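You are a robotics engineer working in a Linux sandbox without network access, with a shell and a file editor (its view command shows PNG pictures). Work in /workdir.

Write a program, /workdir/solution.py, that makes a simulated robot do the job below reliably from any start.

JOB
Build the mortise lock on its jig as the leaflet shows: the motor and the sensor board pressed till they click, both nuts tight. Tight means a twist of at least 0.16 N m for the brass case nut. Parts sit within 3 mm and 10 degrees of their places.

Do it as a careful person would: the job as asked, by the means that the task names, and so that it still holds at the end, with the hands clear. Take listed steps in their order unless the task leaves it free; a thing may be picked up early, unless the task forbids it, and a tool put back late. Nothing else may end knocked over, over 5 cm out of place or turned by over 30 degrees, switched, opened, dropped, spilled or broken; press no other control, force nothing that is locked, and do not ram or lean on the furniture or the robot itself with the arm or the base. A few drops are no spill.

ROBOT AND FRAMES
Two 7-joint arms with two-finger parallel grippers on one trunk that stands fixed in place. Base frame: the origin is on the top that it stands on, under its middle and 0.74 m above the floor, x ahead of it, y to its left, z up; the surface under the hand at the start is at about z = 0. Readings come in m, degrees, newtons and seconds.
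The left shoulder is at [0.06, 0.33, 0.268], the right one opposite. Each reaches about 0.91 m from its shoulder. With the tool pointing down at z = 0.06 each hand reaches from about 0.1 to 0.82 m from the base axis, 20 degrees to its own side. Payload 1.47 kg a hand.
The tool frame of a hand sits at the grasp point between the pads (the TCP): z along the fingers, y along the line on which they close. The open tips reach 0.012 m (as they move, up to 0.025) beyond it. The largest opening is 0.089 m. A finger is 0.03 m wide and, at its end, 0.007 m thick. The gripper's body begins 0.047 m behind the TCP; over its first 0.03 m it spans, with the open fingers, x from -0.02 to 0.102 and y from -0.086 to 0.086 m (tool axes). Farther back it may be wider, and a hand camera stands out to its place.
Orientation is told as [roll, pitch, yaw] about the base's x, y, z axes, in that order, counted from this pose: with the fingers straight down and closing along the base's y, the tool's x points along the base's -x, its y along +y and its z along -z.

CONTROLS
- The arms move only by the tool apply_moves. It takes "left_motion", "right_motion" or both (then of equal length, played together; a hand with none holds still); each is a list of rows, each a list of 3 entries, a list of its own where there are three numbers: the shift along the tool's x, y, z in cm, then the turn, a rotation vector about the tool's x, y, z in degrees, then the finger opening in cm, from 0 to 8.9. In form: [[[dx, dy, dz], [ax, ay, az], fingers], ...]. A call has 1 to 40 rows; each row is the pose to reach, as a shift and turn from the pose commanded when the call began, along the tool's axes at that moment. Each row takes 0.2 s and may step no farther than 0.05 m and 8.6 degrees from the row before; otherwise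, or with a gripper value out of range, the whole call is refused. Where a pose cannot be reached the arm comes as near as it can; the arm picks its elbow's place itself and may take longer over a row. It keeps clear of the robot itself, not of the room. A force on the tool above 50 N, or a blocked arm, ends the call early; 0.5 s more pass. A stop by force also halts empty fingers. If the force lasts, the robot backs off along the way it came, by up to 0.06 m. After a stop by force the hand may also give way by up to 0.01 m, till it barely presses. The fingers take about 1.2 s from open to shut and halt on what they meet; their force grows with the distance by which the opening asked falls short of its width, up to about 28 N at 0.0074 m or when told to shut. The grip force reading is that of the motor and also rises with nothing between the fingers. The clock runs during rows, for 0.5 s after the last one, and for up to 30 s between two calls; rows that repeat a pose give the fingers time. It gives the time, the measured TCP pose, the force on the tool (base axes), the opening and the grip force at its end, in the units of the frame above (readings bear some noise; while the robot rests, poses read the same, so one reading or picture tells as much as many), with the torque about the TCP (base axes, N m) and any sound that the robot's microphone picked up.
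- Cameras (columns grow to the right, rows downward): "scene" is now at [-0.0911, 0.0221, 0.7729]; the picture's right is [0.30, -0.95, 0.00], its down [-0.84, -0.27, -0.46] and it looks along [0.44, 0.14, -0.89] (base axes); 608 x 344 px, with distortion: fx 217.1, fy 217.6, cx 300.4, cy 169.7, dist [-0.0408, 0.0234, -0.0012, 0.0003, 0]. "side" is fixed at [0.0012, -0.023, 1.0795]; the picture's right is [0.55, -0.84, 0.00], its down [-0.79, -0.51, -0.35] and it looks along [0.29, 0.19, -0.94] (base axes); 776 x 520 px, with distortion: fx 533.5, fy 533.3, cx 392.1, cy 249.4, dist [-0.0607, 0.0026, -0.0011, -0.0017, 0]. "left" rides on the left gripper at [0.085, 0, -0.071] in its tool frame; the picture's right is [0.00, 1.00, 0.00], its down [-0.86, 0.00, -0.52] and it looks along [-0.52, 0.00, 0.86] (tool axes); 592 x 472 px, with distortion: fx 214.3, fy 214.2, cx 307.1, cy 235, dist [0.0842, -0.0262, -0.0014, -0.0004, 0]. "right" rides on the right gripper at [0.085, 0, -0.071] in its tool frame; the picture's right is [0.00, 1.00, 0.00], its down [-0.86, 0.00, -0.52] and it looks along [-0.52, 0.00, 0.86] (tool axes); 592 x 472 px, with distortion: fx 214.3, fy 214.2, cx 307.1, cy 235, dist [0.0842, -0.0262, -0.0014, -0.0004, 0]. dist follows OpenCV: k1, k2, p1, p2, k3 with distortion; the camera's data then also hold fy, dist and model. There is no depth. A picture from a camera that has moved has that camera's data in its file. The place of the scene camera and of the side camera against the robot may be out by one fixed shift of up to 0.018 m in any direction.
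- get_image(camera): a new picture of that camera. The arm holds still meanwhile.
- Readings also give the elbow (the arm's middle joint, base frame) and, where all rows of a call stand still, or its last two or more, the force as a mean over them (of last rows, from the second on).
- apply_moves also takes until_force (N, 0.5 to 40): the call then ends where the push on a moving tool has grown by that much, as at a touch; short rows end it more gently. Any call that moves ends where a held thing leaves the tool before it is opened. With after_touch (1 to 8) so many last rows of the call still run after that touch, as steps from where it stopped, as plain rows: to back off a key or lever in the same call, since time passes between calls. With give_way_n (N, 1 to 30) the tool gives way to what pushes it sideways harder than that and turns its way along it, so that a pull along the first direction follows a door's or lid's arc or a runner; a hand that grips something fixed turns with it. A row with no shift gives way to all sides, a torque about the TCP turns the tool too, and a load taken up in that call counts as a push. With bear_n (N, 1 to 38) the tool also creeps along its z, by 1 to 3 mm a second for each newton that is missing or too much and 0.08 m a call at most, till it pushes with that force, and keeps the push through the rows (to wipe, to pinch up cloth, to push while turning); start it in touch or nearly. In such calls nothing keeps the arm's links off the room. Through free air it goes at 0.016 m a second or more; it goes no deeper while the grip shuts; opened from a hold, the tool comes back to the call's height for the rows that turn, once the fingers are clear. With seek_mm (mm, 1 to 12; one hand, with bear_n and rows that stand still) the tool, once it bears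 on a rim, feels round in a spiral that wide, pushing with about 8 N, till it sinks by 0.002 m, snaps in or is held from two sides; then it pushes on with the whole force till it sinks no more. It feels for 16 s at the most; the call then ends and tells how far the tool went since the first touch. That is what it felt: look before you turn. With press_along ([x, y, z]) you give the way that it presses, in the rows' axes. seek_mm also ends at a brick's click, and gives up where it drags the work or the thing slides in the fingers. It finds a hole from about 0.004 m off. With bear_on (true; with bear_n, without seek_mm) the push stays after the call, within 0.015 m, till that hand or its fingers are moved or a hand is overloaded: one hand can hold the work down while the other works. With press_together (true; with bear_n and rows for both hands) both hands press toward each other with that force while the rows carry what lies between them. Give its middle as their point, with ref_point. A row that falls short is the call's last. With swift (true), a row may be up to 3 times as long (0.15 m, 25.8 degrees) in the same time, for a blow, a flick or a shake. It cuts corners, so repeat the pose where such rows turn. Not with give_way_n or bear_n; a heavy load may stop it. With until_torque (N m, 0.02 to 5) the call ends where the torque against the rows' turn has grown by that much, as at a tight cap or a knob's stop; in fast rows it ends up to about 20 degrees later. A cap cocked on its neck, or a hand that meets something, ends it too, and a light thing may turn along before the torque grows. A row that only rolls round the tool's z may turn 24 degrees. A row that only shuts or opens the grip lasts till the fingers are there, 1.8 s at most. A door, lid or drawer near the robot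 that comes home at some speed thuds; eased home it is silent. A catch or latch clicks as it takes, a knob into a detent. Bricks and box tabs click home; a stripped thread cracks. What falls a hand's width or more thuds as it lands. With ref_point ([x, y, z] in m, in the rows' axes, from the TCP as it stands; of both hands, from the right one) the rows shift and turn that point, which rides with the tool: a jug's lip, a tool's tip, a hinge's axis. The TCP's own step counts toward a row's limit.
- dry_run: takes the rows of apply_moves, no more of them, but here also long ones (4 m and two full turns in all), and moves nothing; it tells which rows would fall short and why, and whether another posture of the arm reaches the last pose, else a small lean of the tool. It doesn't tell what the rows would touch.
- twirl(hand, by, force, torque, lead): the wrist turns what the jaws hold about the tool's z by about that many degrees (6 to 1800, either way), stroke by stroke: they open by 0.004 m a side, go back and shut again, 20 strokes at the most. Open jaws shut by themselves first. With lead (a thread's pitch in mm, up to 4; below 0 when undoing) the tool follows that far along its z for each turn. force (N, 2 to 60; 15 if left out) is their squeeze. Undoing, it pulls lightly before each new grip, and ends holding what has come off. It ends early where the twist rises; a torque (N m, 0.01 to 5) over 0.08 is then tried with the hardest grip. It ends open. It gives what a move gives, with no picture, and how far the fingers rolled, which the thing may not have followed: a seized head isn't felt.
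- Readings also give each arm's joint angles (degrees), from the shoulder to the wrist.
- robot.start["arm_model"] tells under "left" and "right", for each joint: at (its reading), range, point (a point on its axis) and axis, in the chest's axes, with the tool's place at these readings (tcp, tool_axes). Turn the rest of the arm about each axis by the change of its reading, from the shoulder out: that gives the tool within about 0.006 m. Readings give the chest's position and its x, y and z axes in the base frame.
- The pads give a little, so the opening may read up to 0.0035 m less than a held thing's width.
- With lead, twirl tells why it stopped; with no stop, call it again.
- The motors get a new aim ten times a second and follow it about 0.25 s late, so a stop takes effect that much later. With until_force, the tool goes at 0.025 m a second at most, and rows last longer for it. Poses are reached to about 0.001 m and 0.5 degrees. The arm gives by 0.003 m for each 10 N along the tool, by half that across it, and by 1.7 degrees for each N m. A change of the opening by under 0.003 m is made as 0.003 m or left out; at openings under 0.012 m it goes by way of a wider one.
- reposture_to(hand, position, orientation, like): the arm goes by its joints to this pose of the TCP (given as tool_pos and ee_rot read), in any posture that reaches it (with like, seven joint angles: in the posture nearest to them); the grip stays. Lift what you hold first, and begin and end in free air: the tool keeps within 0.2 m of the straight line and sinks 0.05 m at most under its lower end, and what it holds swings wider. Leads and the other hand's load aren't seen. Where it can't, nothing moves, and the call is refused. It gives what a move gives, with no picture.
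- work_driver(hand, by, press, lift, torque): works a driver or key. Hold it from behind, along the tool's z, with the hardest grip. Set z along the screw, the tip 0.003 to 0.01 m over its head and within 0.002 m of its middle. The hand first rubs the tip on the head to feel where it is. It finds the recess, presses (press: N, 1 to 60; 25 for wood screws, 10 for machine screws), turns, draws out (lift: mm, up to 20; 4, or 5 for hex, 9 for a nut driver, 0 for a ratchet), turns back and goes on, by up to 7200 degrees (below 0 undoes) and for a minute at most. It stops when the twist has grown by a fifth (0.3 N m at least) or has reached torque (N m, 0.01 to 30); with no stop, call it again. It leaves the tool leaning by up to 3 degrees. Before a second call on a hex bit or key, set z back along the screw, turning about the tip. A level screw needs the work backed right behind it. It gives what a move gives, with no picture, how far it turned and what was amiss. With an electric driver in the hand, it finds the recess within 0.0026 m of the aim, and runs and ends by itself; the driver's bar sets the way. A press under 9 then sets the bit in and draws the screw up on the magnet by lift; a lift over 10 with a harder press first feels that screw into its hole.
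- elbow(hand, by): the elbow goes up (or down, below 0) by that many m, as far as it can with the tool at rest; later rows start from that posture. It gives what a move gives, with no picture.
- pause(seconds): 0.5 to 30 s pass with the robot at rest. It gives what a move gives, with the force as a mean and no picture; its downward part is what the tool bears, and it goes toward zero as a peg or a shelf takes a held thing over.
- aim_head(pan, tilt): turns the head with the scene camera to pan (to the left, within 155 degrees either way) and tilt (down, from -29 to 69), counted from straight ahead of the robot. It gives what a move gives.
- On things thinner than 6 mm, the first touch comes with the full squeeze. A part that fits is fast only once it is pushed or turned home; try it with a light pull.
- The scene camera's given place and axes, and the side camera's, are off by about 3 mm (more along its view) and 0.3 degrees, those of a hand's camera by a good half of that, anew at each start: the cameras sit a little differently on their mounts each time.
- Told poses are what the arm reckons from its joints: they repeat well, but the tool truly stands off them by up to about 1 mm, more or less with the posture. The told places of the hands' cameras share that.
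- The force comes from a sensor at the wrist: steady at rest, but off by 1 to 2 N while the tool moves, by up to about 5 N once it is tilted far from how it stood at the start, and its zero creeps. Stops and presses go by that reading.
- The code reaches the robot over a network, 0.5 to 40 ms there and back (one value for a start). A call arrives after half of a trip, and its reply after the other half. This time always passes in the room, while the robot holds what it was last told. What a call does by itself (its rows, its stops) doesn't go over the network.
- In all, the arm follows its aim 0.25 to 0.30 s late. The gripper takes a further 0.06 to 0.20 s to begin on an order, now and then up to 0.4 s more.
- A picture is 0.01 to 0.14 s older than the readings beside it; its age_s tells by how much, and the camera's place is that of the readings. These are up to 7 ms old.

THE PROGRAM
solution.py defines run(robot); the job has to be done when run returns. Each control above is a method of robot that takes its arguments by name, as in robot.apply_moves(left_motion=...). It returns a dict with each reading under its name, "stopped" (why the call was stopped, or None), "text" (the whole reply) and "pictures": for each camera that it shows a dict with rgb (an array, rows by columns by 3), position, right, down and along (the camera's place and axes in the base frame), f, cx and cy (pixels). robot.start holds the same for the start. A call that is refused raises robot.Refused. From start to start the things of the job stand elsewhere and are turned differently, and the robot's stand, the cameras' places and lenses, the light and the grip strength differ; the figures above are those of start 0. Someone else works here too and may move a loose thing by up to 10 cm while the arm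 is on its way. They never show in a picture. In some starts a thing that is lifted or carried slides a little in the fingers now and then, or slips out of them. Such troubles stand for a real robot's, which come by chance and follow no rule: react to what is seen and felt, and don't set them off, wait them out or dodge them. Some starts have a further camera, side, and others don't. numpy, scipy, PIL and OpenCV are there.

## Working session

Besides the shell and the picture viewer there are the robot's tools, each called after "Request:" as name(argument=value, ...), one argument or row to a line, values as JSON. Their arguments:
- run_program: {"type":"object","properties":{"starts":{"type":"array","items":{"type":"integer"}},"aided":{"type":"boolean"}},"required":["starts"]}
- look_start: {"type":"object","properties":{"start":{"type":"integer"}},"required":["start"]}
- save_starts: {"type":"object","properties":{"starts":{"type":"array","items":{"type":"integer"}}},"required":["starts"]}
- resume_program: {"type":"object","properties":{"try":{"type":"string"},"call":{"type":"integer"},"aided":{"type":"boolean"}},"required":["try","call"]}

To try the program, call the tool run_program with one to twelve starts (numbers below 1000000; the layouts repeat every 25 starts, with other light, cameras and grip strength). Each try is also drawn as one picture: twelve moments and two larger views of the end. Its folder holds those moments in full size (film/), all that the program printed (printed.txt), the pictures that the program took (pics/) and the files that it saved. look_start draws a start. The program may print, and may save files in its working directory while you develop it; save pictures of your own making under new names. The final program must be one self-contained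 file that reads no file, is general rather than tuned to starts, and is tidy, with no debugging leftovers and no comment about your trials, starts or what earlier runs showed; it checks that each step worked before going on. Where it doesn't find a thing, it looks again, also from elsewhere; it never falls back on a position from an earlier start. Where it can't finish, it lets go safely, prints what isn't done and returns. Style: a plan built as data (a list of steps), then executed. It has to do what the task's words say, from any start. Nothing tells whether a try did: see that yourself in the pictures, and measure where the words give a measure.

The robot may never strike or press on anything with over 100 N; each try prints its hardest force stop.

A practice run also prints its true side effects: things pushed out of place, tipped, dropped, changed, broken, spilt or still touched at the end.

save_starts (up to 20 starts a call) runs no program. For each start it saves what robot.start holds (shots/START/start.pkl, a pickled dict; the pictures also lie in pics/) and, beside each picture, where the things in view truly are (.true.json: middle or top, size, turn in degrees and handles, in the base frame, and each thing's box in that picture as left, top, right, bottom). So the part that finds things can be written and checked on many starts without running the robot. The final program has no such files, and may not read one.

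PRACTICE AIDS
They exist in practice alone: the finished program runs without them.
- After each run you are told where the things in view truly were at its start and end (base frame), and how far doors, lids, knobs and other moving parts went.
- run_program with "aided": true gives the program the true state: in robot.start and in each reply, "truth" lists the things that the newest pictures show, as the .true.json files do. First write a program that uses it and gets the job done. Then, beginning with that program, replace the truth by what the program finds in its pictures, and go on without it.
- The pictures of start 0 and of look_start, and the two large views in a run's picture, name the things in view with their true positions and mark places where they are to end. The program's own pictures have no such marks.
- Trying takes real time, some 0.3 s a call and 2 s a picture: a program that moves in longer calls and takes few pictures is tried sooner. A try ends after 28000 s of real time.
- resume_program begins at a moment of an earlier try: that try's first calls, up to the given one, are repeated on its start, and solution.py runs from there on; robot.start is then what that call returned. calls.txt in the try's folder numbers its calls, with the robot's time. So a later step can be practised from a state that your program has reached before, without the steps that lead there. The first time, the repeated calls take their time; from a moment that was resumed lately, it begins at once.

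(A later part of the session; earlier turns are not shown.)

```bash
cd /workdir && cat src/c_models.py src/d_find.py
```

```text
# ---------------------------------------------------------------- the things on the table

def block(x0, x1, y0, y1, z0, z1, colour='', **how):
    return Piece(box(x0, x1, y0, y1, z0, z1), colour, **how)


def drum(r, z0, z1, colour):
    return Piece(prism(disc(0, 0, r), z0, z1), colour)


def roller(r, y0, y1, z, colour):
    return Piece(np.array([[a, y, b] for y in (y0, y1) for a, b in disc(0, z, r, 16)]), colour, 'outline')


def pin(x, y, r, z0, z1):
    return Piece(np.r_[prism(disc(x, y, r, 12), z0, z1 - 1.2), level(disc(x, y, r - 1, 12), z1)], edges='outline')


def patch(outline, z, colour='', shade=0):
    return Piece(level(outline, z), colour, shade=shade, flat=True)


def hole(x, y, r, z, shade=-1):
    return patch(disc(x, y, r, 16), z, shade=shade)


def rail(x0, x1, y0, y1, height=4.9):
    """A low wall with a ridge along its longer side."""
    dx, dy = (1, 0) if x1 - x0 < y1 - y0 else (0, 1)
    ridge = level(rect(x0 + dx, x1 - dx, y0 + dy, y1 - dy), height)
    return Piece(np.r_[box(x0, x1, y0, y1, 0, height - 1.2), ridge], 'black', 'outline', -1)


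def tumbler(colour, tab):
    return [block(-10.8, 10.8, -23.8, 23.8, 0, 3.8, colour), block(-15.1, -10.8, tab - 4.2, tab + 4.2, 0, 3.8, colour),
            hole(0, -16, 3.7, 3.8, 0), hole(0, 12, 4.7, 3.8, 0)]


def gear(r, colour):
    return [drum(r, 0, 10.1, colour), drum(6.9, 10.1, 16, colour), hole(0, 0, 2.9, 16)]


# The jig's frame: origin on the middle of the case's floor, y toward the faceplate.
FLOOR = 15.0
FACEPLATE, FACEPLATE_TOP = 48.8, 23.0
POSTS, POST_TOP = ((-36, 35), (29, -38)), 31.0
RING, TUMBLER_PIN, SMALL_PIN, LARGE_PIN = (-36, -1), (4, -21), (62, 14), (46, -11)

JIG = (
    [Piece(prism(rounded(-134.6, 134.6, -68.5, 70.7, 6), -FLOOR, -3.4), 'orange'),
     block(-99.8, 99.8, -48.7, FACEPLATE, -3.4, 0, 'grey', edges='top'),
     block(-119.4, 119.4, FACEPLATE, 51.5, -3.4, FACEPLATE_TOP, edges='top'),
     patch(rect(-40.2, 40.2, -66.3, -54.1), -3.2, 'white', 1),
     Piece(np.r_[prism(disc(*RING, 15.5), 0, 3.5), level(disc(*RING, 14.5), 4.7)], edges='outline', shade=-1),
     rail(-79.5, -60.5, -44.5, -41.6, 8.5), rail(34, 58, 29.5, 32.5), rail(70, 88, -42.4, -39.5),
     pin(-54, 6.8, 2.5, 0, 14.4), pin(*TUMBLER_PIN, 3, 0, 19.2)]
    + [pin(x, y, 2.5, 0, 18.3) for x, y in (SMALL_PIN, LARGE_PIN)]
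    + [pin(x, y, 2.9, 0, POST_TOP) for x, y in POSTS]
    + [rail(x - 1.46, x + 1.46, y0, y1) for x, y0, y1 in (
        (-84, 30, FACEPLATE), (-56, 30, FACEPLATE), (-78, -41.6, 4.9), (-62, -41.6, 4.9),
        (-15, 28, FACEPLATE), (23, 28, FACEPLATE), (29.1, 33.1, FACEPLATE), (62.9, 33.1, FACEPLATE),
        (67.1, -34.9, -9.1), (90.9, -34.9, -9.1))]
    + [block(x - 8, x + 8, y0, y1, -3.4, 14.4, 'white') for x in (-111.9, 111.9) for y0, y1 in ((36.9, 48.7), (53, 61.8))]
    + [Piece(np.array([[a, 48.7, 0.3], [b, 48.7, 0.3], [b, 48.7, 15.5], [a, 48.7, 15.5]]), shade=-1, flat=True)
       for a, b in ((-82.5, -57.5), (-13.5, 21.5))])

SHAPES = {name: Shape(pieces) for name, pieces in {
    'jig': JIG,
    'spring': [roller(5.4, -12.7, 12.7, 5.5, 'red')],
    'latch bolt': [Piece(np.r_[box(-12, 12, 10.9, 31.1, 0, 2), level(rect(-12, 12, 10.9, 19), 14)], 'brass'),
                   block(-5.9, 5.9, -31.1, 10.9, 0, 9.2, 'brass'), block(-5.9, 5.9, -31.1, -23.9, 9.2, 16.6, 'brass')],
    'dead bolt': [block(-16.9, 16.9, 22, 44, 0, 13.6, 'steel'), block(-12.9, 12.9, -44, 22, 0, 3.9, 'steel'),
                  pin(0, 2.9, 2.9, 3.9, 17.5),
                  patch(np.r_[disc(0, -25, 3.4, 16)[:9], disc(0, -35.6, 3.4, 16)[np.r_[8:16, 0]]], 3.9)],
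    'follower': [drum(12.2, 0, 18.8, 'bronze'), block(-39, -11.8, -3.9, 3.9, 12, 16.9, 'bronze'),
                 patch(rect(-4.25, 4.25, -4.25, 4.25), 18.8, shade=-1)],
    'brass tumbler': tumbler('brass', 18.7),
    'blue tumbler': tumbler('blue', 6.6),
    'copper tumbler': tumbler('orange', -5.6),
    'sensor board': [block(-15.2, 15.2, -7.2, 7.2, 0, 2.9, 'green', edges='top'),
                     block(-7.3, 12.9, -4.8, 4.8, 2.9, 14.3, 'black'), block(-12.3, -7.3, -2.8, 2.8, 6.5, 14, 'red')],
    'motor': [Piece(np.r_[prism(rounded(-10, 10, -31.5, -9, 3), 0, 14.4), level(rounded(-8.6, 8.6, -30.1, -10.4, 2), 15.8)], 'steel'),
              block(-10, 10, -9, 7.3, 0, 15.8, 'white'), roller(2.9, 7.3, 31.5, 9.5, 'brass')],
    'black gear': gear(11.9, 'black'),
    'white gear': gear(17, 'white'),
    'sleeve': [drum(6.45, 0, 20, 'yellow'), hole(0, 0, 3.5, 20)],
    'cover': [block(-100, 100, -49, 48.3, 0, 18.5, 'grey'),
              Piece(np.r_[prism(rounded(-8.7, 16.8, -20.7, 18.8, 5), 18.5, 26.8),
                          level(rounded(-7.2, 15.3, -19.2, 17.3, 3.5), 28.3)], 'grey'),
              patch(rect(43, 89.2, 1.9, 24.2), 18.5, 'white', 1), hole(*RING, 7.5, 18.5, 0)]
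             + [hole(x, y, 3.8, 18.5, 0) for x, y in POSTS],
    'nut': [drum(11.8, 0, 18, 'brass'), hole(0, 0, 3.3, 18)],
    'bar': [block(-4, 4, -4, 4, 0, 64, 'black')],
    'tray': [Piece(prism(rounded(-135.5, 135.5, -37.7, 37.7, 5), 0, 8), 'white', 'outline')],
    'socket': [block(-9.7, 9.7, -9.7, 9.7, 0, 24, 'white')],
    'leaflet': [Piece(np.array([[x, y, z] for x in (-210.5, 210.5)
                                for y, z in ((-98, 0), (-100.3, 4), (46, 258), (98, 0))], float), 'print')],
    'large carton': [block(-130, 130, -78, 78, 0, 106, 'card')],
    'small carton': [block(-80, 80, -60, 60, 0, 85, 'card')],
    'column': [drum(63.6, 0, 8, ''), drum(47.7, 8, 200, '')],
    'pole': [drum(52, 0, 700, '')],
}.items()}


# ---------------------------------------------------------------- finding things by colour and outline

# Ranges of log(red / green), log(blue / green) and log brightness, all measured against the mat.
COLOURS = {
    'mat': (-0.2, 0.2, -0.08, 0.08, -1.2, 0.4),
    'black': (0.35, 0.7, 0.1, 0.4, -3.0, -0.65),
    'grey': (0.48, 0.62, 0.24, 0.38, -0.5, 0.4),
    'steel': (0.45, 0.65, 0.15, 0.36, -0.5, 1.2),
    'white': (0.53, 0.66, 0.17, 0.32, 0.42, 1.2),
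    'print': (0.45, 1.1, -0.2, 0.36, -1.5, 1.2),
    'brass': (0.6, 0.92, -1.2, -0.1, -0.8, 1.2),
    'yellow': (0.58, 0.82, -1.0, -0.3, -0.3, 1.2),
    'bronze': (0.8, 1.05, -0.35, -0.08, -1.1, 0.3),
    'orange': (0.95, 1.4, -0.65, -0.12, -0.4, 0.8),
    'card': (0.75, 1.25, -0.8, -0.15, -0.8, 0.9),
    'red': (1.15, 2.6, -0.12, 0.25, -0.9, 0.6),
    'blue': (-0.2, 0.25, 0.65, 1.2, -0.8, 0.6),
    'green': (-1.5, -0.4, -0.55, -0.15, -1.3, 0.1),
}


def colour_image(view, colour):
    """How well each pixel fits a colour, from 0 to 1."""
    if not view.colours:
        rgb = view.rgb + 4
        green = (rgb[..., 0] < 0.74 * rgb[..., 1]) & (rgb[..., 2] < 0.92 * rgb[..., 1]) & (view.free > 0)
        mat = np.median(rgb[green], 0) if green.any() else np.array([65.0, 114.0, 86.0])
        logs = np.log(rgb / mat)
        view.colours['measures'] = (logs[..., 0] - logs[..., 1], logs[..., 2] - logs[..., 1],
                                    np.log((rgb / mat * [0.48, 1, 0.67]).max(2)))
    if colour not in view.colours:
        ranges = np.reshape(COLOURS[colour], (3, 2))
        miss = sum(((m - np.clip(m, *r)) / soft) ** 2
                   for m, r, soft in zip(view.colours['measures'], ranges, (0.12, 0.1, 0.25)))
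        view.colours[colour] = np.exp(-miss).astype(np.float16)
    return view.colours[colour].astype(np.float32)


def cover_up(view, mask, shape, placement, grow=0):
    """Clears the pixels of a mask that a shape covers."""
    for piece in shape.solids:
        points = apply(inv(view.pose) @ placement, piece.points)
        if (points[:, 2] < 10).any():
            a, b = points[points[:, 2] >= 10, None], points[None, points[:, 2] < 10]
            points = np.r_[a[:, 0], (a + (b - a) * (a[..., 2:] - 10) / (a[..., 2:] - b[..., 2:])).reshape(-1, 3)]
        if len(points):
            outline = cv2.convexHull(np.round(view.project(points)).astype(np.int32))
            cv2.fillConvexPoly(mask, outline, 0)
            if grow:
                cv2.polylines(mask, [outline], True, 0, 2 * grow)


class Chart:
    """What some pictures show on a level plane, cell by cell."""
    CELL = 2.0

    def __init__(self, views, z):
        eyes = np.array([v.pose[:3, 3] for v in views])
        reach = np.maximum(1.5 * eyes[:, 2:], 200)
        self.z, self.corner = z, (eyes[:, :2] - reach).min(0)
        self.size = np.ceil(((eyes[:, :2] + reach).max(0) - self.corner) / self.CELL).astype(int) + 1
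        self.weight, self.sheets, self.layers = np.zeros(self.size, np.float32), [], {}
        for view, eye, r in zip(views, eyes, reach):
            window = tuple(slice(a, b) for a, b in zip(self.cells(eye[:2] - r), self.cells(eye[:2] + r)))
            xy = self.corner + self.CELL * np.moveaxis(np.mgrid[window], 0, -1)
            points = np.dstack([xy, np.full(xy.shape[:2], z)])
            uv = view.pixels(points).astype(np.float32)
            distance = norm(points - eye, axis=2)
            weight = view.look_up(view.free, uv) * ((eye[2] - z) / distance) ** 4 * (250 / distance) ** 2
            self.weight[window] += weight
            self.sheets.append((view, window, uv, weight.astype(np.float32)))

    def cells(self, xy):
        return np.clip(np.round((xy - self.corner) / self.CELL).astype(int), 0, self.size - 1)

    def table(self):
        """The cells within the outline of the mat."""
        mat = ndimage.binary_opening(self.layer('mat', True) > 0.6, iterations=3)
        inside = np.zeros(self.size, np.uint8)
        if mat.any():
            cv2.fillConvexPoly(inside, cv2.convexHull(np.argwhere(mat)[:, ::-1].astype(np.int32)), 1)
        return inside > 0

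    def taken(self, things):
        """The cells that known things fill."""
        cells = np.zeros(self.size, np.uint8)
        for thing in things:
            for piece in thing.shape.solids:
                points = apply(thing.pose, piece.points)
                if points[:, 2].max() > self.z - 4:
                    outline = np.round((points[:, :2] - self.corner) / self.CELL).astype(np.int32)
                    cv2.fillConvexPoly(cells, cv2.convexHull(outline[:, ::-1].copy()), 1)
        return cells > 0

    def layer(self, colour, any_view=False):
        """A colour's fit in each cell: the mean of the pictures, or the best of them."""
        if (colour, any_view) not in self.layers:
            layer = np.zeros(self.size, np.float32)
            for view, window, uv, weight in self.sheets:
                seen = view.look_up(colour_image(view, colour), uv)
                if any_view:
                    layer[window] = np.maximum(layer[window], seen * (weight > 0))
                else:
                    layer[window] += seen * weight / (self.weight[window] + 1e-9)
            self.layers[colour, any_view] = layer
        return self.layers[colour, any_view]


@functools.cache
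def stencil(shape):
    """Sample points on a shape's top, by colour, and on a ring around it."""
    size = (shape.high - shape.low)[:2]
    step, band = max(1.0, np.sqrt(size.prod()) / 30), 1.5 + size.max() / 80
    axes = [np.arange(a - 3 * band, b + 3 * band, step) for a, b in zip(shape.low[:2], shape.high[:2])]
    grid = level(np.stack(np.meshgrid(*axes), -1).reshape(-1, 2), 0.0)
    outside, colours = np.full(len(grid), np.inf), np.full(len(grid), '', object)
    for piece in sorted((p for p in shape.pieces if p.colour or p.flat), key=lambda p: p.points[:, 2].max()):
        if np.ptp(piece.points[:, :2], axis=0).min() > 0:
            sides = ConvexHull(piece.points[:, :2]).equations
            gap = (grid[:, :2] @ sides[:, :2].T + sides[:, 2]).max(1)
            outside = np.minimum(outside, gap)
            colours[gap < 0] = np.where(gap[gap < 0] < -0.6 * band, piece.colour, '')
            grid[gap < 0, 2] = piece.points[:, 2].max()
    groups = {c: grid[colours == c] for c in sorted(set(colours) - {'', 'green'})}
    shuffle = np.random.default_rng(0).permutation
    ring = grid[(outside > band) & (outside < 3 * band)]
    return {c: shuffle(g)[:120 // len(groups)] for c, g in groups.items()}, shuffle(ring)[:160]


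def colour_match(views, shape, placement):
    """How well a shape's top shows its colours at this pose, from 0 to 1."""
    shares = []
    for colour, points in stencil(shape)[0].items():
        fit, count = 0.0, 0
        for view in views:
            uv = view.pixels(apply(placement, points))[None]
            seen = view.look_up(view.free, uv) > 0
            fit += view.look_up(colour_image(view, colour), uv)[seen].sum()
            count += seen.sum()
        shares.append((fit + 0.5) / (count + 2))
    return float(np.exp(np.mean(np.log(shares))))


def clearest(views, shape, placement, count):
    """The pictures that show a thing best."""
    points = apply(placement, shape.points)

    def worth(view):
        ray = points.mean(0) - view.pose[:3, 3]
        return view.look_up(view.free, view.pixels(points)[None]).mean() * ray[2] ** 2 / norm(ray) ** 4

    return sorted((v for v in views if worth(v) > 0), key=worth, reverse=True)[:count]


@dataclass(eq=False)
class Thing:
    """Something on the table, and how to search for it."""
    name: str
    period: float = 360.0       # the turn after which it looks the same; 0 if it is round
    levels: tuple = (10,)       # heights at which it shows its colours
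    foot: float = 0.0           # the height at which it rests
    ground: tuple = ('mat',)    # the colours around it; none for any but its own
    tall: bool = False          # furniture: it hides things, and faces the robot
    pose: np.ndarray = None

    @property
    def shape(self):
        return SHAPES[self.name]

    @property
    def large(self):
        return (self.shape.high - self.shape.low).max() > 150

    def clearance(self, points):
        return self.shape.clearance(apply(inv(self.pose), points))


class Search:
    """Looks for things in one set of pictures."""

    def __init__(self, views):
        self.views, self.charts = views, {}

    def find(self, thing, others):
        """The best fit of a thing that keeps clear of the others, or None."""
        for z in set(thing.levels) - set(self.charts):
            self.charts[z] = Chart(self.views, z)
        charts, shape, best = [self.charts[z] for z in thing.levels], thing.shape, (0.0, None)
        prior, reach = ([10, 10, 0, 0, 0, 4], 12) if thing.large else ([4, 4, 0, 0, 0, 8 if thing.period else 0], 6)
        for score, guess in self._candidates(charts, thing, charts[0].taken(others)):
            guess[2, 3] = thing.foot
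            views = clearest(self.views, shape, guess, 6 if thing.large else 3)
            if not views:
                continue
            fit = fit_pose(shape, views, guess, prior, reach)
            fit = fit_pose(shape, views, fit.pose, prior, reach / 2 + 1)
            middle = apply(fit.pose, [[*(shape.low + shape.high)[:2] / 2, shape.high[2] / 2]])
            colour = colour_match(views, shape, fit.pose) if not thing.tall else 1.0
            trace('candidate', thing.name, score, fit.match, colour, untwist(fit.pose))
            if score * colour * fit.match ** 2 > best[0] and min(o.clearance(middle)[0] for o in others) > 0:
                best = (score * colour * fit.match ** 2, fit)
        return best[1] if best[0] > (0.01 if thing.large else 0.035) else None

    @staticmethod
    def _candidates(charts, thing, taken):
        """The places and turns at which a thing's stencil best fits the charts."""
        (groups, ring), chart = stencil(thing.shape), charts[0]
        unknown = taken | (chart.weight == 0)
        inside = {c: np.min([np.where(k.weight > 0, k.layer(c), chart.layer(c)) * (1 - 0.8 * k.layer('mat', True))
                             for k in charts], 0) for c in groups}
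        key = min(groups, key=lambda c: inside[c].sum())
        around = np.max([chart.layer(g, True) for g in thing.ground], 0) if thing.ground else 1 - inside[key]
        anchor = groups[key][norm(groups[key] - groups[key].mean(0), axis=1).argmin(), :2]
        radius = norm(thing.shape.points[:, :2] - anchor, axis=1).max()
        stride, margin = int(1 + radius / 45), int((radius + 40) / chart.CELL)
        likely = (inside[key] > 0.25) & ~taken & chart.table
        likely = ndimage.maximum_filter(likely, int(radius / 2) if thing.large else 1) & ~taken
        seeds = np.argwhere(likely[::stride, ::stride]) * stride
        if not len(seeds):
            return []

        def evidence(fit, doubt, blind):
            fit = np.pad(np.where(unknown, blind, fit), margin, constant_values=blind)
            return np.log(doubt + (1 - doubt) * fit).astype(np.float32).ravel()

        tests = [(points, evidence(inside[c], 0.08, 0.3) / len(groups)) for c, points in groups.items()]
        tests.append((ring, evidence(around, 0.15, 0.6)))
        pitch = np.array([chart.size[1] + 2 * margin, 1])
        start, xy, period = (seeds + margin) @ pitch, chart.corner + chart.CELL * seeds, max(thing.period, 1)
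        yaws = np.arange(-120, -59, 3) if thing.tall else np.arange(0, period, 15 if radius < 20 else 10 if radius < 60 else 5)
        scores, found = np.ones((len(yaws), len(seeds))), []
        for row, yaw in zip(scores, yaws):
            for points, layer in tests:
                steps = np.round((points[:, :2] - anchor) @ pose(yaw=yaw)[:2, :2].T / chart.CELL).astype(int)
                row *= np.exp(layer[start[:, None] + steps @ pitch].mean(1))
        while len(found) < 6 and scores.max() > max([0.1] + [0.55 * score for score, _ in found]):
            i, j = np.unravel_index(scores.argmax(), scores.shape)
            found.append((scores[i, j], pose(*xy[j], 0, yaws[i]) @ pose(*-anchor)))
            alike = np.abs(wrap(yaws - yaws[i], period)) < 40
            scores[np.ix_(alike, norm(xy - xy[j], axis=1) < max(10, radius / 2))] = 0
        return found
```

```bash
cd /workdir && cat src/e_arm.py src/f_plan.py
```

```text
# ---------------------------------------------------------------- the hands and their moves

DOWN = np.diag([-1.0, 1.0, -1.0, 1.0])
WIDEST = 88.0


def hand_pose(x, y, z, yaw, lean=(0.0, 0.0)):
    """A tool pose with the fingers down; at yaw 0 they close along y and the camera is toward -x."""
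    return twist([x, y, z, *lean, 0.0]) @ pose(yaw=yaw) @ DOWN


def split(tool):
    """The position, yaw and lean that make up a tool pose."""
    up = -tool[:3, 2]
    axis = np.array([-up[1], up[0]])
    lean = axis / max(norm(axis), 1e-9) * np.degrees(np.arctan2(norm(axis), up[2]))
    return tool[:3, 3].copy(), yaw_of(twist([0, 0, 0, *-lean, 0]) @ tool @ DOWN), lean


def raised(tool, rise):
    """The tool drawn back along its fingers until it stands that much higher."""
    return tool @ pose(z=rise / tool[2, 2])


def tip_reach(opening):
    """How far the fingertips reach beyond the TCP."""
    return np.sqrt(55.0 ** 2 - (opening / 2 - 9) ** 2) - 30


def skin(x0, x1, y0, y1, z0, z1, steps, margin):
    """Points on the faces of a box, each with the margin that it needs."""
    axes = [np.linspace(a, b, int(np.ceil((b - a) / s)) + 1) for a, b, s in zip((x0, y0, z0), (x1, y1, z1), steps)]
    grid = np.stack(np.meshgrid(*axes, indexing='ij'), -1)
    outer = np.ones(grid.shape[:3], bool)
    outer[1:-1, 1:-1, 1:-1] = False
    return level(grid[outer], margin)


@functools.cache
def skin_of(shape):
    """Points on the faces of the box around a shape."""
    return skin(*np.c_[shape.low, shape.high].ravel(), (6, 6, 30), 0)[:, :3]


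# Boxes in the tool's axes; a finger's are counted from the inner edge of its tip.
FINGER = (((-15.2, 15.2, 0, 7, -40, 0), (2.6, 3.5, 10), 0), ((-8, 8, 7, 14.1, -40, -7), (2.7, 2.4, 11), 0),
          ((-12, 12, 0, 24, -55, -35), (6, 6, 20), 1), ((-12, 12, 10, 42, -75, -47), (6, 6, 14), 2))
PALM = (((-21, 21, -52, 52, -77, -47), (7, 7, 30), 3), ((-38, 38, -52, 52, -150, -77), (19, 18, 37), 3),
        ((66, 104, -22, 22, -110, -52), (7, 7, 29), 3), ((-48, 48, -48, 48, -300, -150), (24, 24, 50), 5))
FINGER_SKIN, PALM_SKIN = (np.concatenate([skin(*b, s, m) for b, s, m in boxes]) for boxes in (FINGER, PALM))
FINGER_SHAPE = Shape([block(*b) for b, _, _ in FINGER])


def finger_poses(opening):
    return [pose(yaw=side) @ pose(0, opening / 2, tip_reach(opening)) for side in (0, 180)]


def hand_skin(opening):
    fingers = [level(apply(T, FINGER_SKIN[:, :3]), FINGER_SKIN[:, 3]) for T in finger_poses(opening)]
    return np.concatenate(fingers + [PALM_SKIN])


class Setback(Exception):
    """Something didn't go as planned; the step can be tried anew."""


class Arm:
    """One arm with its gripper and camera."""

    def __init__(self, robot, side):
        self.robot, self.side = robot, side
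        self.base = np.array([60.0, 330.0 if side == 'left' else -330.0])
        self.mount = np.eye(4)          # the camera's measured pose against its told one
        self.calibrated = False
        self.held = self.hold = None    # the part in the fingers and its pose in the tool's frame
        self.width = 0.0                # the part's width between the pads
        self.read(robot.start)
        self.aim, self.gap = self.tool, WIDEST

    def read(self, reply):
        turn = np.eye(4)
        turn[:3, :3] = Rotation.from_euler('xyz', reply[f'{self.side}_ee_rot'], degrees=True).as_matrix()
        self.tool = pose(*1000 * np.array(reply[f'{self.side}_tool_pos'])) @ turn @ DOWN
        self.opening = 1000 * reply[f'{self.side}_opening']
        self.force = np.array(reply[f'{self.side}_ft_force'])
        self.reply = reply
        return reply

    def polar(self, point):
        """A point's distance and bearing from the arm's column."""
        offset = point[:2] - self.base
        return norm(offset), np.degrees(np.arctan2(offset[1], offset[0]))

    def wrist(self, tool):
        """A pose's yaw against its bearing; the wrist can't turn through 0."""
        return (split(tool)[1] - self.polar(tool[:3, 3])[1]) % 360

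    @property
    def span(self):
        return self.width if self.held else self.gap

    def at(self, distance, bearing):
        return self.base + distance * np.array([np.cos(np.radians(bearing)), np.sin(np.radians(bearing))])

    def route(self, start, goal, step=40.0, turn=8.0):
        """Poses from start to goal: round the column if the way is long, and within the wrist's range."""
        (p, yaw0, lean0), (q, yaw1, lean1) = split(start), split(goal)
        (r0, a0), (r1, a1) = self.polar(p), self.polar(q)
        yaw0, yaw1 = a0 + (yaw0 - a0) % 360, a1 + (yaw1 - a1) % 360
        curved = norm(q - p) > 120
        length = norm([r1 - r0, max(r0, r1) * np.radians(a1 - a0), q[2] - p[2]]) if curved else norm(q - p)
        count = int(np.ceil(max(length / step, np.hypot(yaw1 - yaw0, norm(lean1 - lean0)) / turn, 1)))
        poses = []
        for t in np.arange(1, count + 1) / count:
            point = p + (q - p) * t
            if curved:
                point[:2] = self.at(r0 + (r1 - r0) * t, a0 + (a1 - a0) * t)
            poses.append(hand_pose(*point, yaw0 + (yaw1 - yaw0) * t, lean0 + (lean1 - lean0) * t))
        return poses

    def course(self, stops, step=40.0, turn=8.0):
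        return [T for a, b in zip([self.aim] + stops, stops) for T in self.route(a, b, step, turn)]

    def rows(self, poses):
        moves = [untwist(inv(self.aim) @ T) for T in poses]
        return {f'{self.side}_motion': [[(m[:3] / 10).tolist(), m[3:].tolist(), self.gap / 10] for m in moves]}

    def reaches(self, stops):
        answer = self.robot.dry_run(**self.rows(self.course(stops, 150, 40)))['text']
        trace('dry', self.side, answer)
        return 'short' not in answer

    def play(self, poses, **guard):
        """Runs through the poses and tells whether a guard ended the move."""
        for first in range(0, len(poses), 40):
            batch = poses[first:first + 40]
            stopped = self.read(self.robot.apply_moves(**self.rows(batch), **guard))['stopped']
            miss = untwist(inv(batch[-1]) @ self.tool)
            off = norm(miss[:3]) > 5 or norm(miss[3:]) > 3
            self.aim = self.tool if stopped or off else batch[-1] @ twist(0.3 * miss)
            trace('play', self, len(batch), guard, stopped, miss)
            if self.held and self.opening < self.width - 4:
                raise Setback(f'the {self.held.name} left the fingers')
            if guard and stopped:
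                return True
            if stopped or (off and not guard):
                raise Setback(f'the {self.side} arm did not get through: {stopped}')
        return False

    def go(self, *stops, step=40.0):
        poses = self.course(list(stops), step)
        self.play(poses + poses[-1:])

    def feel(self, *stops, step=1.5, force=4.0):
        """Creeps along the stops and tells whether something was touched on the way."""
        return self.play(self.course(list(stops), step), until_force=force)

    def set_gap(self, gap):
        if gap != self.gap:
            self.gap = gap
            self.read(self.robot.apply_moves(**self.rows([self.aim])))

    def lift_elbow(self):
        self.read(self.robot.elbow(hand=self.side, by=0.3))

    def picture(self):
        view = View(self.robot.get_image(camera=self.side)['pictures'][self.side])
        view.arm, view.tool, view.pose = self, self.tool, view.told @ self.mount
        view.free[int(view.centre[1] + 0.73 * view.focal[1]):] = 0
        for finger in finger_poses(self.width if self.held else self.opening):
            cover_up(view, view.free, FINGER_SHAPE, self.tool @ finger, 1 if self.calibrated else 5)
        trace('picture', view)
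        return view


# ---------------------------------------------------------------- the plan

@dataclass
class Grip:
    """A family of ways to hold a part, in the part's frame; the first of each list is the best."""
    width: float
    tips: tuple                 # heights of the fingertips
    shifts: tuple = (0,)        # places along the fingers' width
    turns: tuple = (90,)        # 90 closes along the part's x, 0 along its y
    centre: tuple = (0, 0)
    squares: bool = True        # whether the pads turn the part square to themselves

    def tools(self):
        """Each tool pose with a cost for its rank."""
        ranked = itertools.product(enumerate(self.tips), enumerate(self.shifts), enumerate(self.turns), (0, 180))
        for (i, tips), (j, shift), (k, turn), flip in ranked:
            place = pose(*self.centre, 0, turn) @ pose(shift, 0, tips + tip_reach(self.width), flip)
            yield 0.5 * i + 0.15 * j + 0.15 * k, place @ DOWN


@dataclass
class Step:
    """One part and its seat in the jig's frame."""
    part: str
    seat: tuple
    grip: Grip
    drop: float = 0.0           # how far over its seat it is let go, where the fingers can't follow
    shy: float = None           # down to this height it keeps a little off the faceplate
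    finish: str = 'set'         # set, press, screw or plug


ROUND = (0, 3, -3, 6, -6)
HUB = Grip(13.8, (11,), ROUND, squares=False)
SLEEVE = Grip(12.9, (10, 13), ROUND, squares=False)
NUT = Grip(23.6, (11, 12.5), squares=False)

PLAN = [
    Step('spring', (-70, -28.3, 0), Grip(10.8, (2.2,), (4, 6)), drop=3.6),
    Step('latch bolt', (-70, 17.2, 0), Grip(24, (6,), (14, 12)), shy=15),
    Step('dead bolt', (4, 4.05, 0), Grip(33.8, (6,), (27.5, 25)), shy=21),
    Step('follower', (*RING, 0), Grip(24.4, (7, 12.5), (3, 0, 6), (0, 15, -15), squares=False)),
    Step('brass tumbler', (4, -5, 4), Grip(21.6, (-1.2,), (-14.5, -12)), drop=1.6),
    Step('blue tumbler', (4, -5, 8), Grip(21.6, (-1.2,), (-14.5,)), drop=1.6),
    Step('copper tumbler', (4, -5, 12), Grip(25.9, (-1.2,), (-14,), centre=(-2.15, 0)), drop=1.6),
    Step('sensor board', (46, 40.5, 0), Grip(25.2, (7.8,), (-7.9,), centre=(0.3, 0)), shy=14, finish='press'),
    Step('motor', (79, -7.8, 0), Grip(20, (6.5,), (-12, -14, -10)), finish='press'),
    Step('black gear', (*SMALL_PIN, 0), HUB),
    Step('white gear', (*LARGE_PIN, 0), HUB),
    Step('sleeve', (*POSTS[0], 0), SLEEVE),
    Step('sleeve', (*POSTS[1], 0), SLEEVE),
    Step('cover', (0, 0, 4.3), Grip(25.5, (20.3,), (0, 3, -3), centre=(4, -1)), shy=20),
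    Step('nut', (*POSTS[0], 22.8), NUT, finish='screw'),
    Step('nut', (*POSTS[1], 22.8), NUT, finish='screw'),
    Step('bar', (*RING, 0), Grip(8, (48,)), finish='plug'),
]


def inventory():
    """All that is searched for, the most distinct things first."""
    on_tray = ('white', 'mat')
    return ([Thing('jig', foot=FLOOR), Thing('tray', 180, (6,)), Thing('cover'),
             Thing('large carton', 180, (4, 102), ground=(), tall=True),
             Thing('small carton', 180, (4, 81), ground=(), tall=True),
             Thing('leaflet', 360, (4,), tall=True)]
            + [Thing(f'{metal} tumbler', 360, (18,), 16, on_tray) for metal in ('brass', 'blue', 'copper')]
            + [Thing('bar', 90, (50,), 8, on_tray), Thing('dead bolt', 360, (6,)), Thing('latch bolt', 360, (6,)),
               Thing('motor'), Thing('white gear', 0), Thing('nut', 0), Thing('nut', 0), Thing('follower', 360, (14,)),
               Thing('black gear', 0), Thing('sensor board'), Thing('spring', 180, (6,)),
               Thing('sleeve', 0), Thing('sleeve', 0)])


# Where each hand looks over the table from: distance and bearing from its column, and yaw against the bearing.
STATIONS = {
    'right': ((330, 65, 180), (440, 55, 270), (440, 27, 270), (440, 2, 270), (400, 0, 180), (240, 10, 180),
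              (250, 48, 180)),
    'left': ((250, 70, 180), (430, 55, 180), (440, 33, 90), (490, 14, 30), (410, -38, 90), (440, -15, 180),
             (440, 11, 180), (240, 35, 180), (230, -5, 180), (240, -45, 180)),
}
LOOKOUT = 220.0
PARKED = {'left': hand_pose(200, 620, 300, -115), 'right': hand_pose(330, -400, 250, 165)}
```

```bash
cd /workdir && cat src/g_bench.py src/h_job.py
```

```text
# ---------------------------------------------------------------- what is where, and how to get there

class Bench:
    """Both arms and all that is known about the table."""

    def __init__(self, robot):
        self.robot = robot
        self.arms = [Arm(robot, side) for side in ('right', 'left')]
        self.fixed = [Thing('column', pose=pose(*arm.base), tall=True) for arm in self.arms]
        self.fixed.append(Thing('pole', pose=pose(), tall=True))
        self.things = inventory()
        self.jig = self.things[0]
        self.fitted = {}                # the parts in the lock, with their poses in the jig's frame
        self.working = None

    def known(self, *apart):
        return [t for t in self.fixed + self.things if t.pose is not None and t not in apart]

    def room(self, arm, tools, opening, apart=(), laden=True):
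        """The least gap between the things and the hand with its load, over some tool poses."""
        skin = hand_skin(opening)
        if arm.held and laden:
            load = skin_of(arm.held.shape)
            skin = np.r_[skin, level(apply(arm.hold, load), 0)]
        points = np.concatenate([apply(T, skin[:, :3]) for T in tools])
        margins = np.tile(skin[:, 3], len(tools))
        low = points[:, 2] < 130
        gaps = [(points[:, 2] - margins).min() + 2]
        for thing in self.known(arm.held, *apart):
            near = slice(None) if thing.tall else low
            gaps.append((thing.clearance(points[near]) - margins[near]).min(initial=99) - 3 * thing.tall)
        return min(gaps)

    def lifted(self, arm, tool, opening, rise, gap=6.0):
        """The tool drawn back by at least the rise, until it is in free air."""
        for more in np.arange(0, 300, 8):
            if self.room(arm, [raised(tool, rise + more)], opening) > gap:
                break
        return raised(tool, rise + more)

    def way(self, arm, start, goal, opening):
        """Stops that lead from one free pose to another, as low as the things between allow."""
        ends = self.room(arm, [start, goal], opening)
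        for height in (0, 90, 110, 140, 180, 230, 300):
            a, b = (raised(T, max(height - T[2, 3], 0)) for T in (start, goal))
            if self.room(arm, arm.route(a, b, 16, 10), opening) > min(8.0, ends - 1):
                break
        return [T for T, end in ((a, start), (b, goal)) if T[2, 3] > end[2, 3] + 1] + [goal]

    def travel(self, arm, goal):
        self.take_turn(arm)
        before = arm.wrist(arm.aim)
        arm.go(*self.way(arm, arm.aim, goal, arm.span))
        if abs(arm.wrist(goal) - before) > 40:
            arm.lift_elbow()

    def take_turn(self, arm):
        """Parks the other arm, so that only one is over the table."""
        if self.working not in (None, arm):
            self.travel(self.working, PARKED[self.working.side])
        self.working = arm

    def look(self, arm, *tools):
        views = []
        for tool in tools:
            self.travel(arm, tool)
            views.append(arm.picture())
            for thing in self.known():
                if thing.tall:
                    cover_up(views[-1], views[-1].free, thing.shape, thing.pose, 2)
        return views

    def survey(self):
        """Looks over the whole table, finds everything and calibrates both cameras on the jig."""
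        for arm in self.arms[::-1]:
            arm.go(pose(z=20) @ arm.aim)
        self.arms[1].go(PARKED['left'])
        views = []
        for arm in self.arms:
            for distance, bearing, yaw in STATIONS[arm.side]:
                views += self.look(arm, hand_pose(*arm.at(distance, bearing), LOOKOUT, bearing + yaw))
        search = Search(views)
        for thing in self.things:
            fit = search.find(thing, self.known())
            trace('found', thing, fit)
            if fit:
                thing.pose = fit.pose
        if self.jig.pose is None:
            raise Setback('the jig is not to be seen')
        for arm in self.arms[::-1]:
            self.calibrate(arm)
        for view in views:
            view.pose = view.told @ view.arm.mount
        for thing in self.things:
            if thing.pose is not None:
                best = clearest(views, thing.shape, thing.pose, 6 if thing.large else 3)
                fit = fit_pose(thing.shape, best, thing.pose, [2, 2, 0, 0, 0, 3 if thing.period else 0])
                thing.pose = fit.pose
                trace('refound', thing, fit)

    def calibrate(self, arm):
        """Finds how the camera sits on the hand from pictures of the jig at three yaws."""
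        middle = self.jig.pose[:2, 3]
        bearing = arm.polar(middle)[1]
        tools = [hand_pose(*middle, 75, bearing + yaw) for yaw in (90, 180, 270)]
        views = self.look(arm, *[self.lifted(arm, T, arm.span, 0) for T in tools])
        cameras, fit = [inv(v.told) @ self.jig.pose for v in views], None
        for reach in (10, 6, 3):
            fit = fit_edges(self.jig.shape, views, lambda x: [twist(x[6:]) @ C @ twist(x[:6]) for C in cameras],
                            [3, 3, 0.01, 0.05, 0.05, 1, 2, 2, 2, 0.25, 0.25, 0.25], reach, start=fit and fit.x)
        arm.mount, arm.calibrated = inv(twist(fit.x[6:])), True
        self.jig.pose = self.jig.pose @ twist(fit.x[:6])
        trace('calibrated', arm, fit, self.jig.pose)

    def see(self, part, views):
        """Measures a loose part in close pictures; tells whether it is about where it was thought to be."""
        prior = [3, 3, 0.7, 0.2, 0.2, 6 if part.period else 0]
        guesses = [part.pose] + [part.pose @ pose(yaw=180)] * ('tumbler' in part.name)
        fits = [fit_pose(part.shape, views, guess, prior, 8) for guess in guesses]
        fit = max(fits, key=lambda f: f.match)
        colour = colour_match(views, part.shape, fit.pose)
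        trace('see', part, views, fit, colour)
        if fit.match < 0.3 or colour < 0.35:
            part.pose = None
            return False
        moved = norm(untwist(inv(part.pose) @ fit.pose)[[0, 1, 5]] * [1, 1, 0.3])
        part.pose = fit.pose
        return moved < 6

    def hunt(self, part, near):
        """Searches for a lost part, first around a place and then all over the table."""
        for reach in (260, 2000):
            views = []
            for arm in sorted(self.arms, key=lambda a: a is not self.working):
                for distance, bearing, yaw in STATIONS[arm.side]:
                    if near is None or norm(arm.at(distance, bearing) - near[:2, 3]) < reach:
                        views += self.look(arm, hand_pose(*arm.at(distance, bearing), LOOKOUT, bearing + yaw))
            fit = views and Search(views).find(part, self.known(part))
            trace('hunted', part, fit)
            if fit:
                part.pose = fit.pose
                return
        raise Setback(f'the {part.name} is not to be seen')

    def see_jig(self, views):
        """Measures the jig in close pictures, with what is fitted or held as cover."""
        pieces = [Piece(apply(T, p.points), edges='none') for part, T in self.fitted.items() for p in part.shape.solids]
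        masks = [view.free.copy() for view in views]
        for view, mask in zip(views, masks):
            if view.arm.held:
                cover_up(view, mask, view.arm.held.shape, view.tool @ view.arm.hold, 3)
        shape = Shape(self.jig.shape.pieces + pieces)
        fit = fit_pose(shape, views, pose(*self.jig.pose[:2, 3], FLOOR, yaw_of(self.jig.pose)),
                       [2, 2, 1, 0.15, 0.15, 0.5], 6, masks)
        trace('jig', shape, views, fit)
        if fit.match < 0.3:
            raise Setback('the jig does not look as it should')
        self.jig.pose = fit.pose
        for part, T in self.fitted.items():
            part.pose = fit.pose @ T


# ---------------------------------------------------------------- carrying out the steps

@dataclass
class Way:
    """How a part is to be taken and set down."""
    cost: float
    arm: Arm
    tool: np.ndarray            # the tool in the part's frame as it lies
    opening: float
    turn: float                 # the part's turn from how it lies to how it is seated, where it is symmetric


def turns_of(part):
    return np.arange(0, 360, part.period or 15)


def tightness(gap):
    return np.inf if gap < 0.2 else 2.0 / min(gap, 5.0) - 0.4


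def awkwardness(arm, tool):
    """A cost for how hard a pose is to reach."""
    distance, wrist = arm.polar(tool[:3, 3])[0], arm.wrist(tool)
    end = min(wrist, 360 - wrist)
    if distance > 800 or end < 8:
        return np.inf
    return distance / 400 + max(45 - end, 0) / 15 + max(260 - distance, 0) * max(100 - end, 0) / 2000


class Job(Bench):
    def ways(self, step, part):
        """The ways in which the hand fits both around the part and into the lock, the best first."""
        grip, ways = step.grip, []
        seat = self.jig.pose @ pose(*step.seat) @ pose(z=step.drop)
        middle = (part.shape.low + part.shape.high) / 2
        for rank, tool in grip.tools():
            rank += 0.3 * (apply(inv(tool), middle)[0] < -3)
            takes, sets = [], []
            for turn in turns_of(part):
                there, here = (T @ pose(yaw=turn) @ tool for T in (seat, part.pose))
                sets.append((tightness(self.room(self.arms[0], [there], grip.width + 4, [part])), there, turn))
                takes.append(min(((tightness(self.room(self.arms[0], [here], grip.width + spare, [part]) - 0.5) + cost,
                                   here, turn, grip.width + spare) for spare, cost in ((10, 0), (5, 0.6))),
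                                 key=lambda take: take[0]))
            for arm in self.arms:
                best = [sorted(((option[0] + awkwardness(arm, option[1]), *option[2:]) for option in options))[:2]
                        for options in (takes, sets)]
                for (cost, turn, opening), (more, seat_turn) in itertools.product(*best):
                    ways.append(Way(rank + cost + more, arm, pose(yaw=turn) @ tool, opening, seat_turn - turn))
        return sorted((way for way in ways if way.cost < np.inf), key=lambda way: way.cost)

    def choose(self, step, part):
        for way in self.ways(step, part)[:12]:
            self.take_turn(way.arm)
            here = part.pose @ way.tool
            there = self.jig.pose @ pose(*step.seat, way.turn) @ way.tool
            if way.arm.reaches([raised(here, 60), here, raised(here, 60), raised(there, 60), there]):
                trace('way', step, way, here, there)
                return way
        return None

    def two_looks(self, arm, tool, rise):
        """Pictures from straight over a pose and from just before it; the hand ends over the pose."""
        near = self.lifted(arm, tool, arm.span, rise)
        far = self.lifted(arm, near @ pose(x=-65), arm.span, 0)
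        if not arm.reaches([far, near]):
            far = raised(near, 60)
        return self.look(arm, far, near)

    def take(self, part, grip, way):
        """Looks at a part closely and grips it; tells whether it was where the way was planned for."""
        arm = way.arm
        arm.set_gap(way.opening)
        if not self.see(part, self.two_looks(arm, part.pose @ way.tool, 30)):
            return False
        goal = upright(part.pose) @ way.tool
        over = raised(goal, arm.aim[2, 3] - goal[2, 3])
        if arm.feel(over, raised(goal, 6), step=4) or arm.feel(goal):
            if arm.tool[2, 3] > goal[2, 3] + 1.5:
                raise Setback(f'the fingers met something over the {part.name}')
            arm.go(raised(arm.aim, 1.5))
        arm.set_gap(0)
        trace('gripped', arm, grip.width)
        if not -4 < arm.opening - grip.width < 2:
            raise Setback(f'the {part.name} is not rightly between the fingers')
        # The pads centre the part, and square it if it has flat sides.
        slip = untwist(inv(upright(part.pose) @ way.tool) @ arm.tool)
        hold = inv(way.tool @ pose(slip[0], 0, slip[2], 0 if grip.squares else slip[5]))
        arm.held, arm.hold, arm.width = part, hold, grip.width
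        self.see_held(arm, arm.picture(), [0.3, 0.3, 0.1, 0.1, 0.1, 1.5 if part.period else 0])
        rest = arm.aim
        arm.go(raised(rest, 8), step=4)
        arm.go(self.lifted(arm, rest, arm.span, 30, 10), step=15)
        return True

    def see_held(self, arm, view, prior):
        """Measures the held part's pose; the prior is given in the tool's axes."""
        middle = apply(arm.hold, (arm.held.shape.low + arm.held.shape.high) / 2) * [0, 0, 1]
        pivot, camera = pose(*middle), inv(view.pose) @ view.tool

        def hold(x):
            return pivot @ twist(x) @ inv(pivot) @ arm.hold

        fit = fit_edges(arm.held.shape, [view], lambda x: [camera @ hold(x)], np.maximum(prior, 1e-3), 4)
        fit.pose = view.tool @ hold(fit.x)
        trace('held', arm, view, fit)
        arm.hold = hold(fit.x)
        return fit

    def put(self, step, part, way):
        """Carries the held part to its seat and lets it go there."""
        arm = way.arm

        def tool_for(dx, dy, height):
            seat = self.jig.pose @ pose(step.seat[0] + dx, step.seat[1] + dy, height, way.turn)
            return upright(seat) @ inv(arm.hold)

        low = step.seat[2] + step.drop
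        views = self.two_looks(arm, tool_for(0, 0, low), POST_TOP + 6 - low)
        self.see_jig(views)
        self.see_held(arm, views[-1], [0.3, 0.1, 0.3, 0.1, 1.0, 0.2 if part.period else 0])
        top = (inv(self.jig.pose) @ arm.aim @ arm.hold)[2, 3]
        for dx, dy in ((0, 0), (0, 0), (0.8, 0), (-0.8, 0), (0, -0.8), (0, 0.8)):
            shy = -1.3 if step.shy else 0
            stops = [tool_for(dx, dy + shy, top)]
            if step.shy:
                stops += [tool_for(dx, dy + shy, step.shy + 2), tool_for(dx, dy, step.shy)]
            touched = arm.feel(*stops, tool_for(dx, dy, low - (0 if step.drop else 1.5)))
            at = untwist(inv(self.jig.pose) @ arm.tool @ arm.hold)
            trace('lowered', arm, step, touched, at)
            if step.finish != 'set' or at[2] < low + 1.5:
                break
            top = max(at[2] + 4, (step.shy or 0) + 2)
            arm.go(raised(arm.aim, top - at[2]))
        else:
            raise Setback(f'the {part.name} does not go into its seat')
        if step.finish == 'screw':
            self.screw(arm)
        if step.finish == 'plug':
            self.plug(arm)
        self.let_go(arm)
        part.pose = self.jig.pose @ pose(*step.seat, way.turn)
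        if step.finish == 'press':
            self.press(arm, part)

    def let_go(self, arm):
        arm.held.pose, arm.held = arm.tool @ arm.hold, None
        arm.set_gap(arm.width + 4.5)
        arm.go(raised(arm.aim, 6), step=3)
        arm.go(self.lifted(arm, arm.aim, arm.span, 26), step=15)

    def press(self, arm, part):
        over = arm.aim
        arm.set_gap(0)
        top = part.pose[2, 3] + part.shape.high[2] + tip_reach(0)
        arm.feel(raised(over, top + 6 - over[2, 3]), step=4)
        arm.feel(raised(over, top - 2 - over[2, 3]))
        trace('note', 'press touch', arm.tool[2, 3] - top, arm.force)
        arm.play([arm.aim] * 15, bear_n=36)
        trace('note', 'pressed', arm.tool[2, 3] - top, arm.force, arm.reply['text'])
        arm.aim = arm.tool
        arm.go(over)
        arm.set_gap(40)

    def screw(self, arm):
        arm.read(self.robot.twirl(hand=arm.side, by=1800, force=15, torque=0.25, lead=1.0))
        trace('note', 'twirled', untwist(inv(self.jig.pose) @ arm.tool @ arm.hold), arm.reply['text'])
        arm.aim, arm.gap = arm.tool, arm.opening

    def plug(self, arm):
        arm.play([arm.aim] * 10, bear_n=8, seek_mm=3)
        trace('note', 'plugged', untwist(inv(self.jig.pose) @ arm.tool @ arm.hold), arm.reply['text'])
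        arm.aim = arm.tool

    def check(self, arm, step, part):
        """Tells from pictures whether a part sits in its seat, and notes how."""
        arm.set_gap(max(arm.gap, 50))
        near = arm.aim
        views = self.look(arm, near, self.lifted(arm, near @ pose(x=-65), arm.span, 0))
        fit = fit_pose(part.shape, views, part.pose, [1, 1, 1, 2, 2, 3 if part.period else 0], 5)
        self.fitted[part] = inv(self.jig.pose) @ fit.pose
        self.see_jig(views)
        self.fitted[part], part.pose = inv(self.jig.pose) @ fit.pose, fit.pose
        trace('check', step, part, views, fit, untwist(self.fitted[part]))
        return True

    def build(self, step):
        loose = [t for t in self.things if t.name == step.part and t not in self.fitted]
        part = loose[0]
        for attempt in range(4):
            trace('step', self, step, attempt)
            if part.pose is None:
                self.hunt(part, last)
            last = part.pose
            way = self.choose(step, part)
            if way is None:
                raise Setback(f'no way to take the {part.name}')
            if self.take(part, step.grip, way):
                self.put(step, part, way)
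                if self.check(way.arm, step, part):
                    return
        raise Setback(f'the {part.name} is not fitted')


def run(robot):
    job = Job(robot)
    job.survey()
    for step in PLAN:
        job.build(step)
    job.travel(job.working, PARKED[job.working.side])
```

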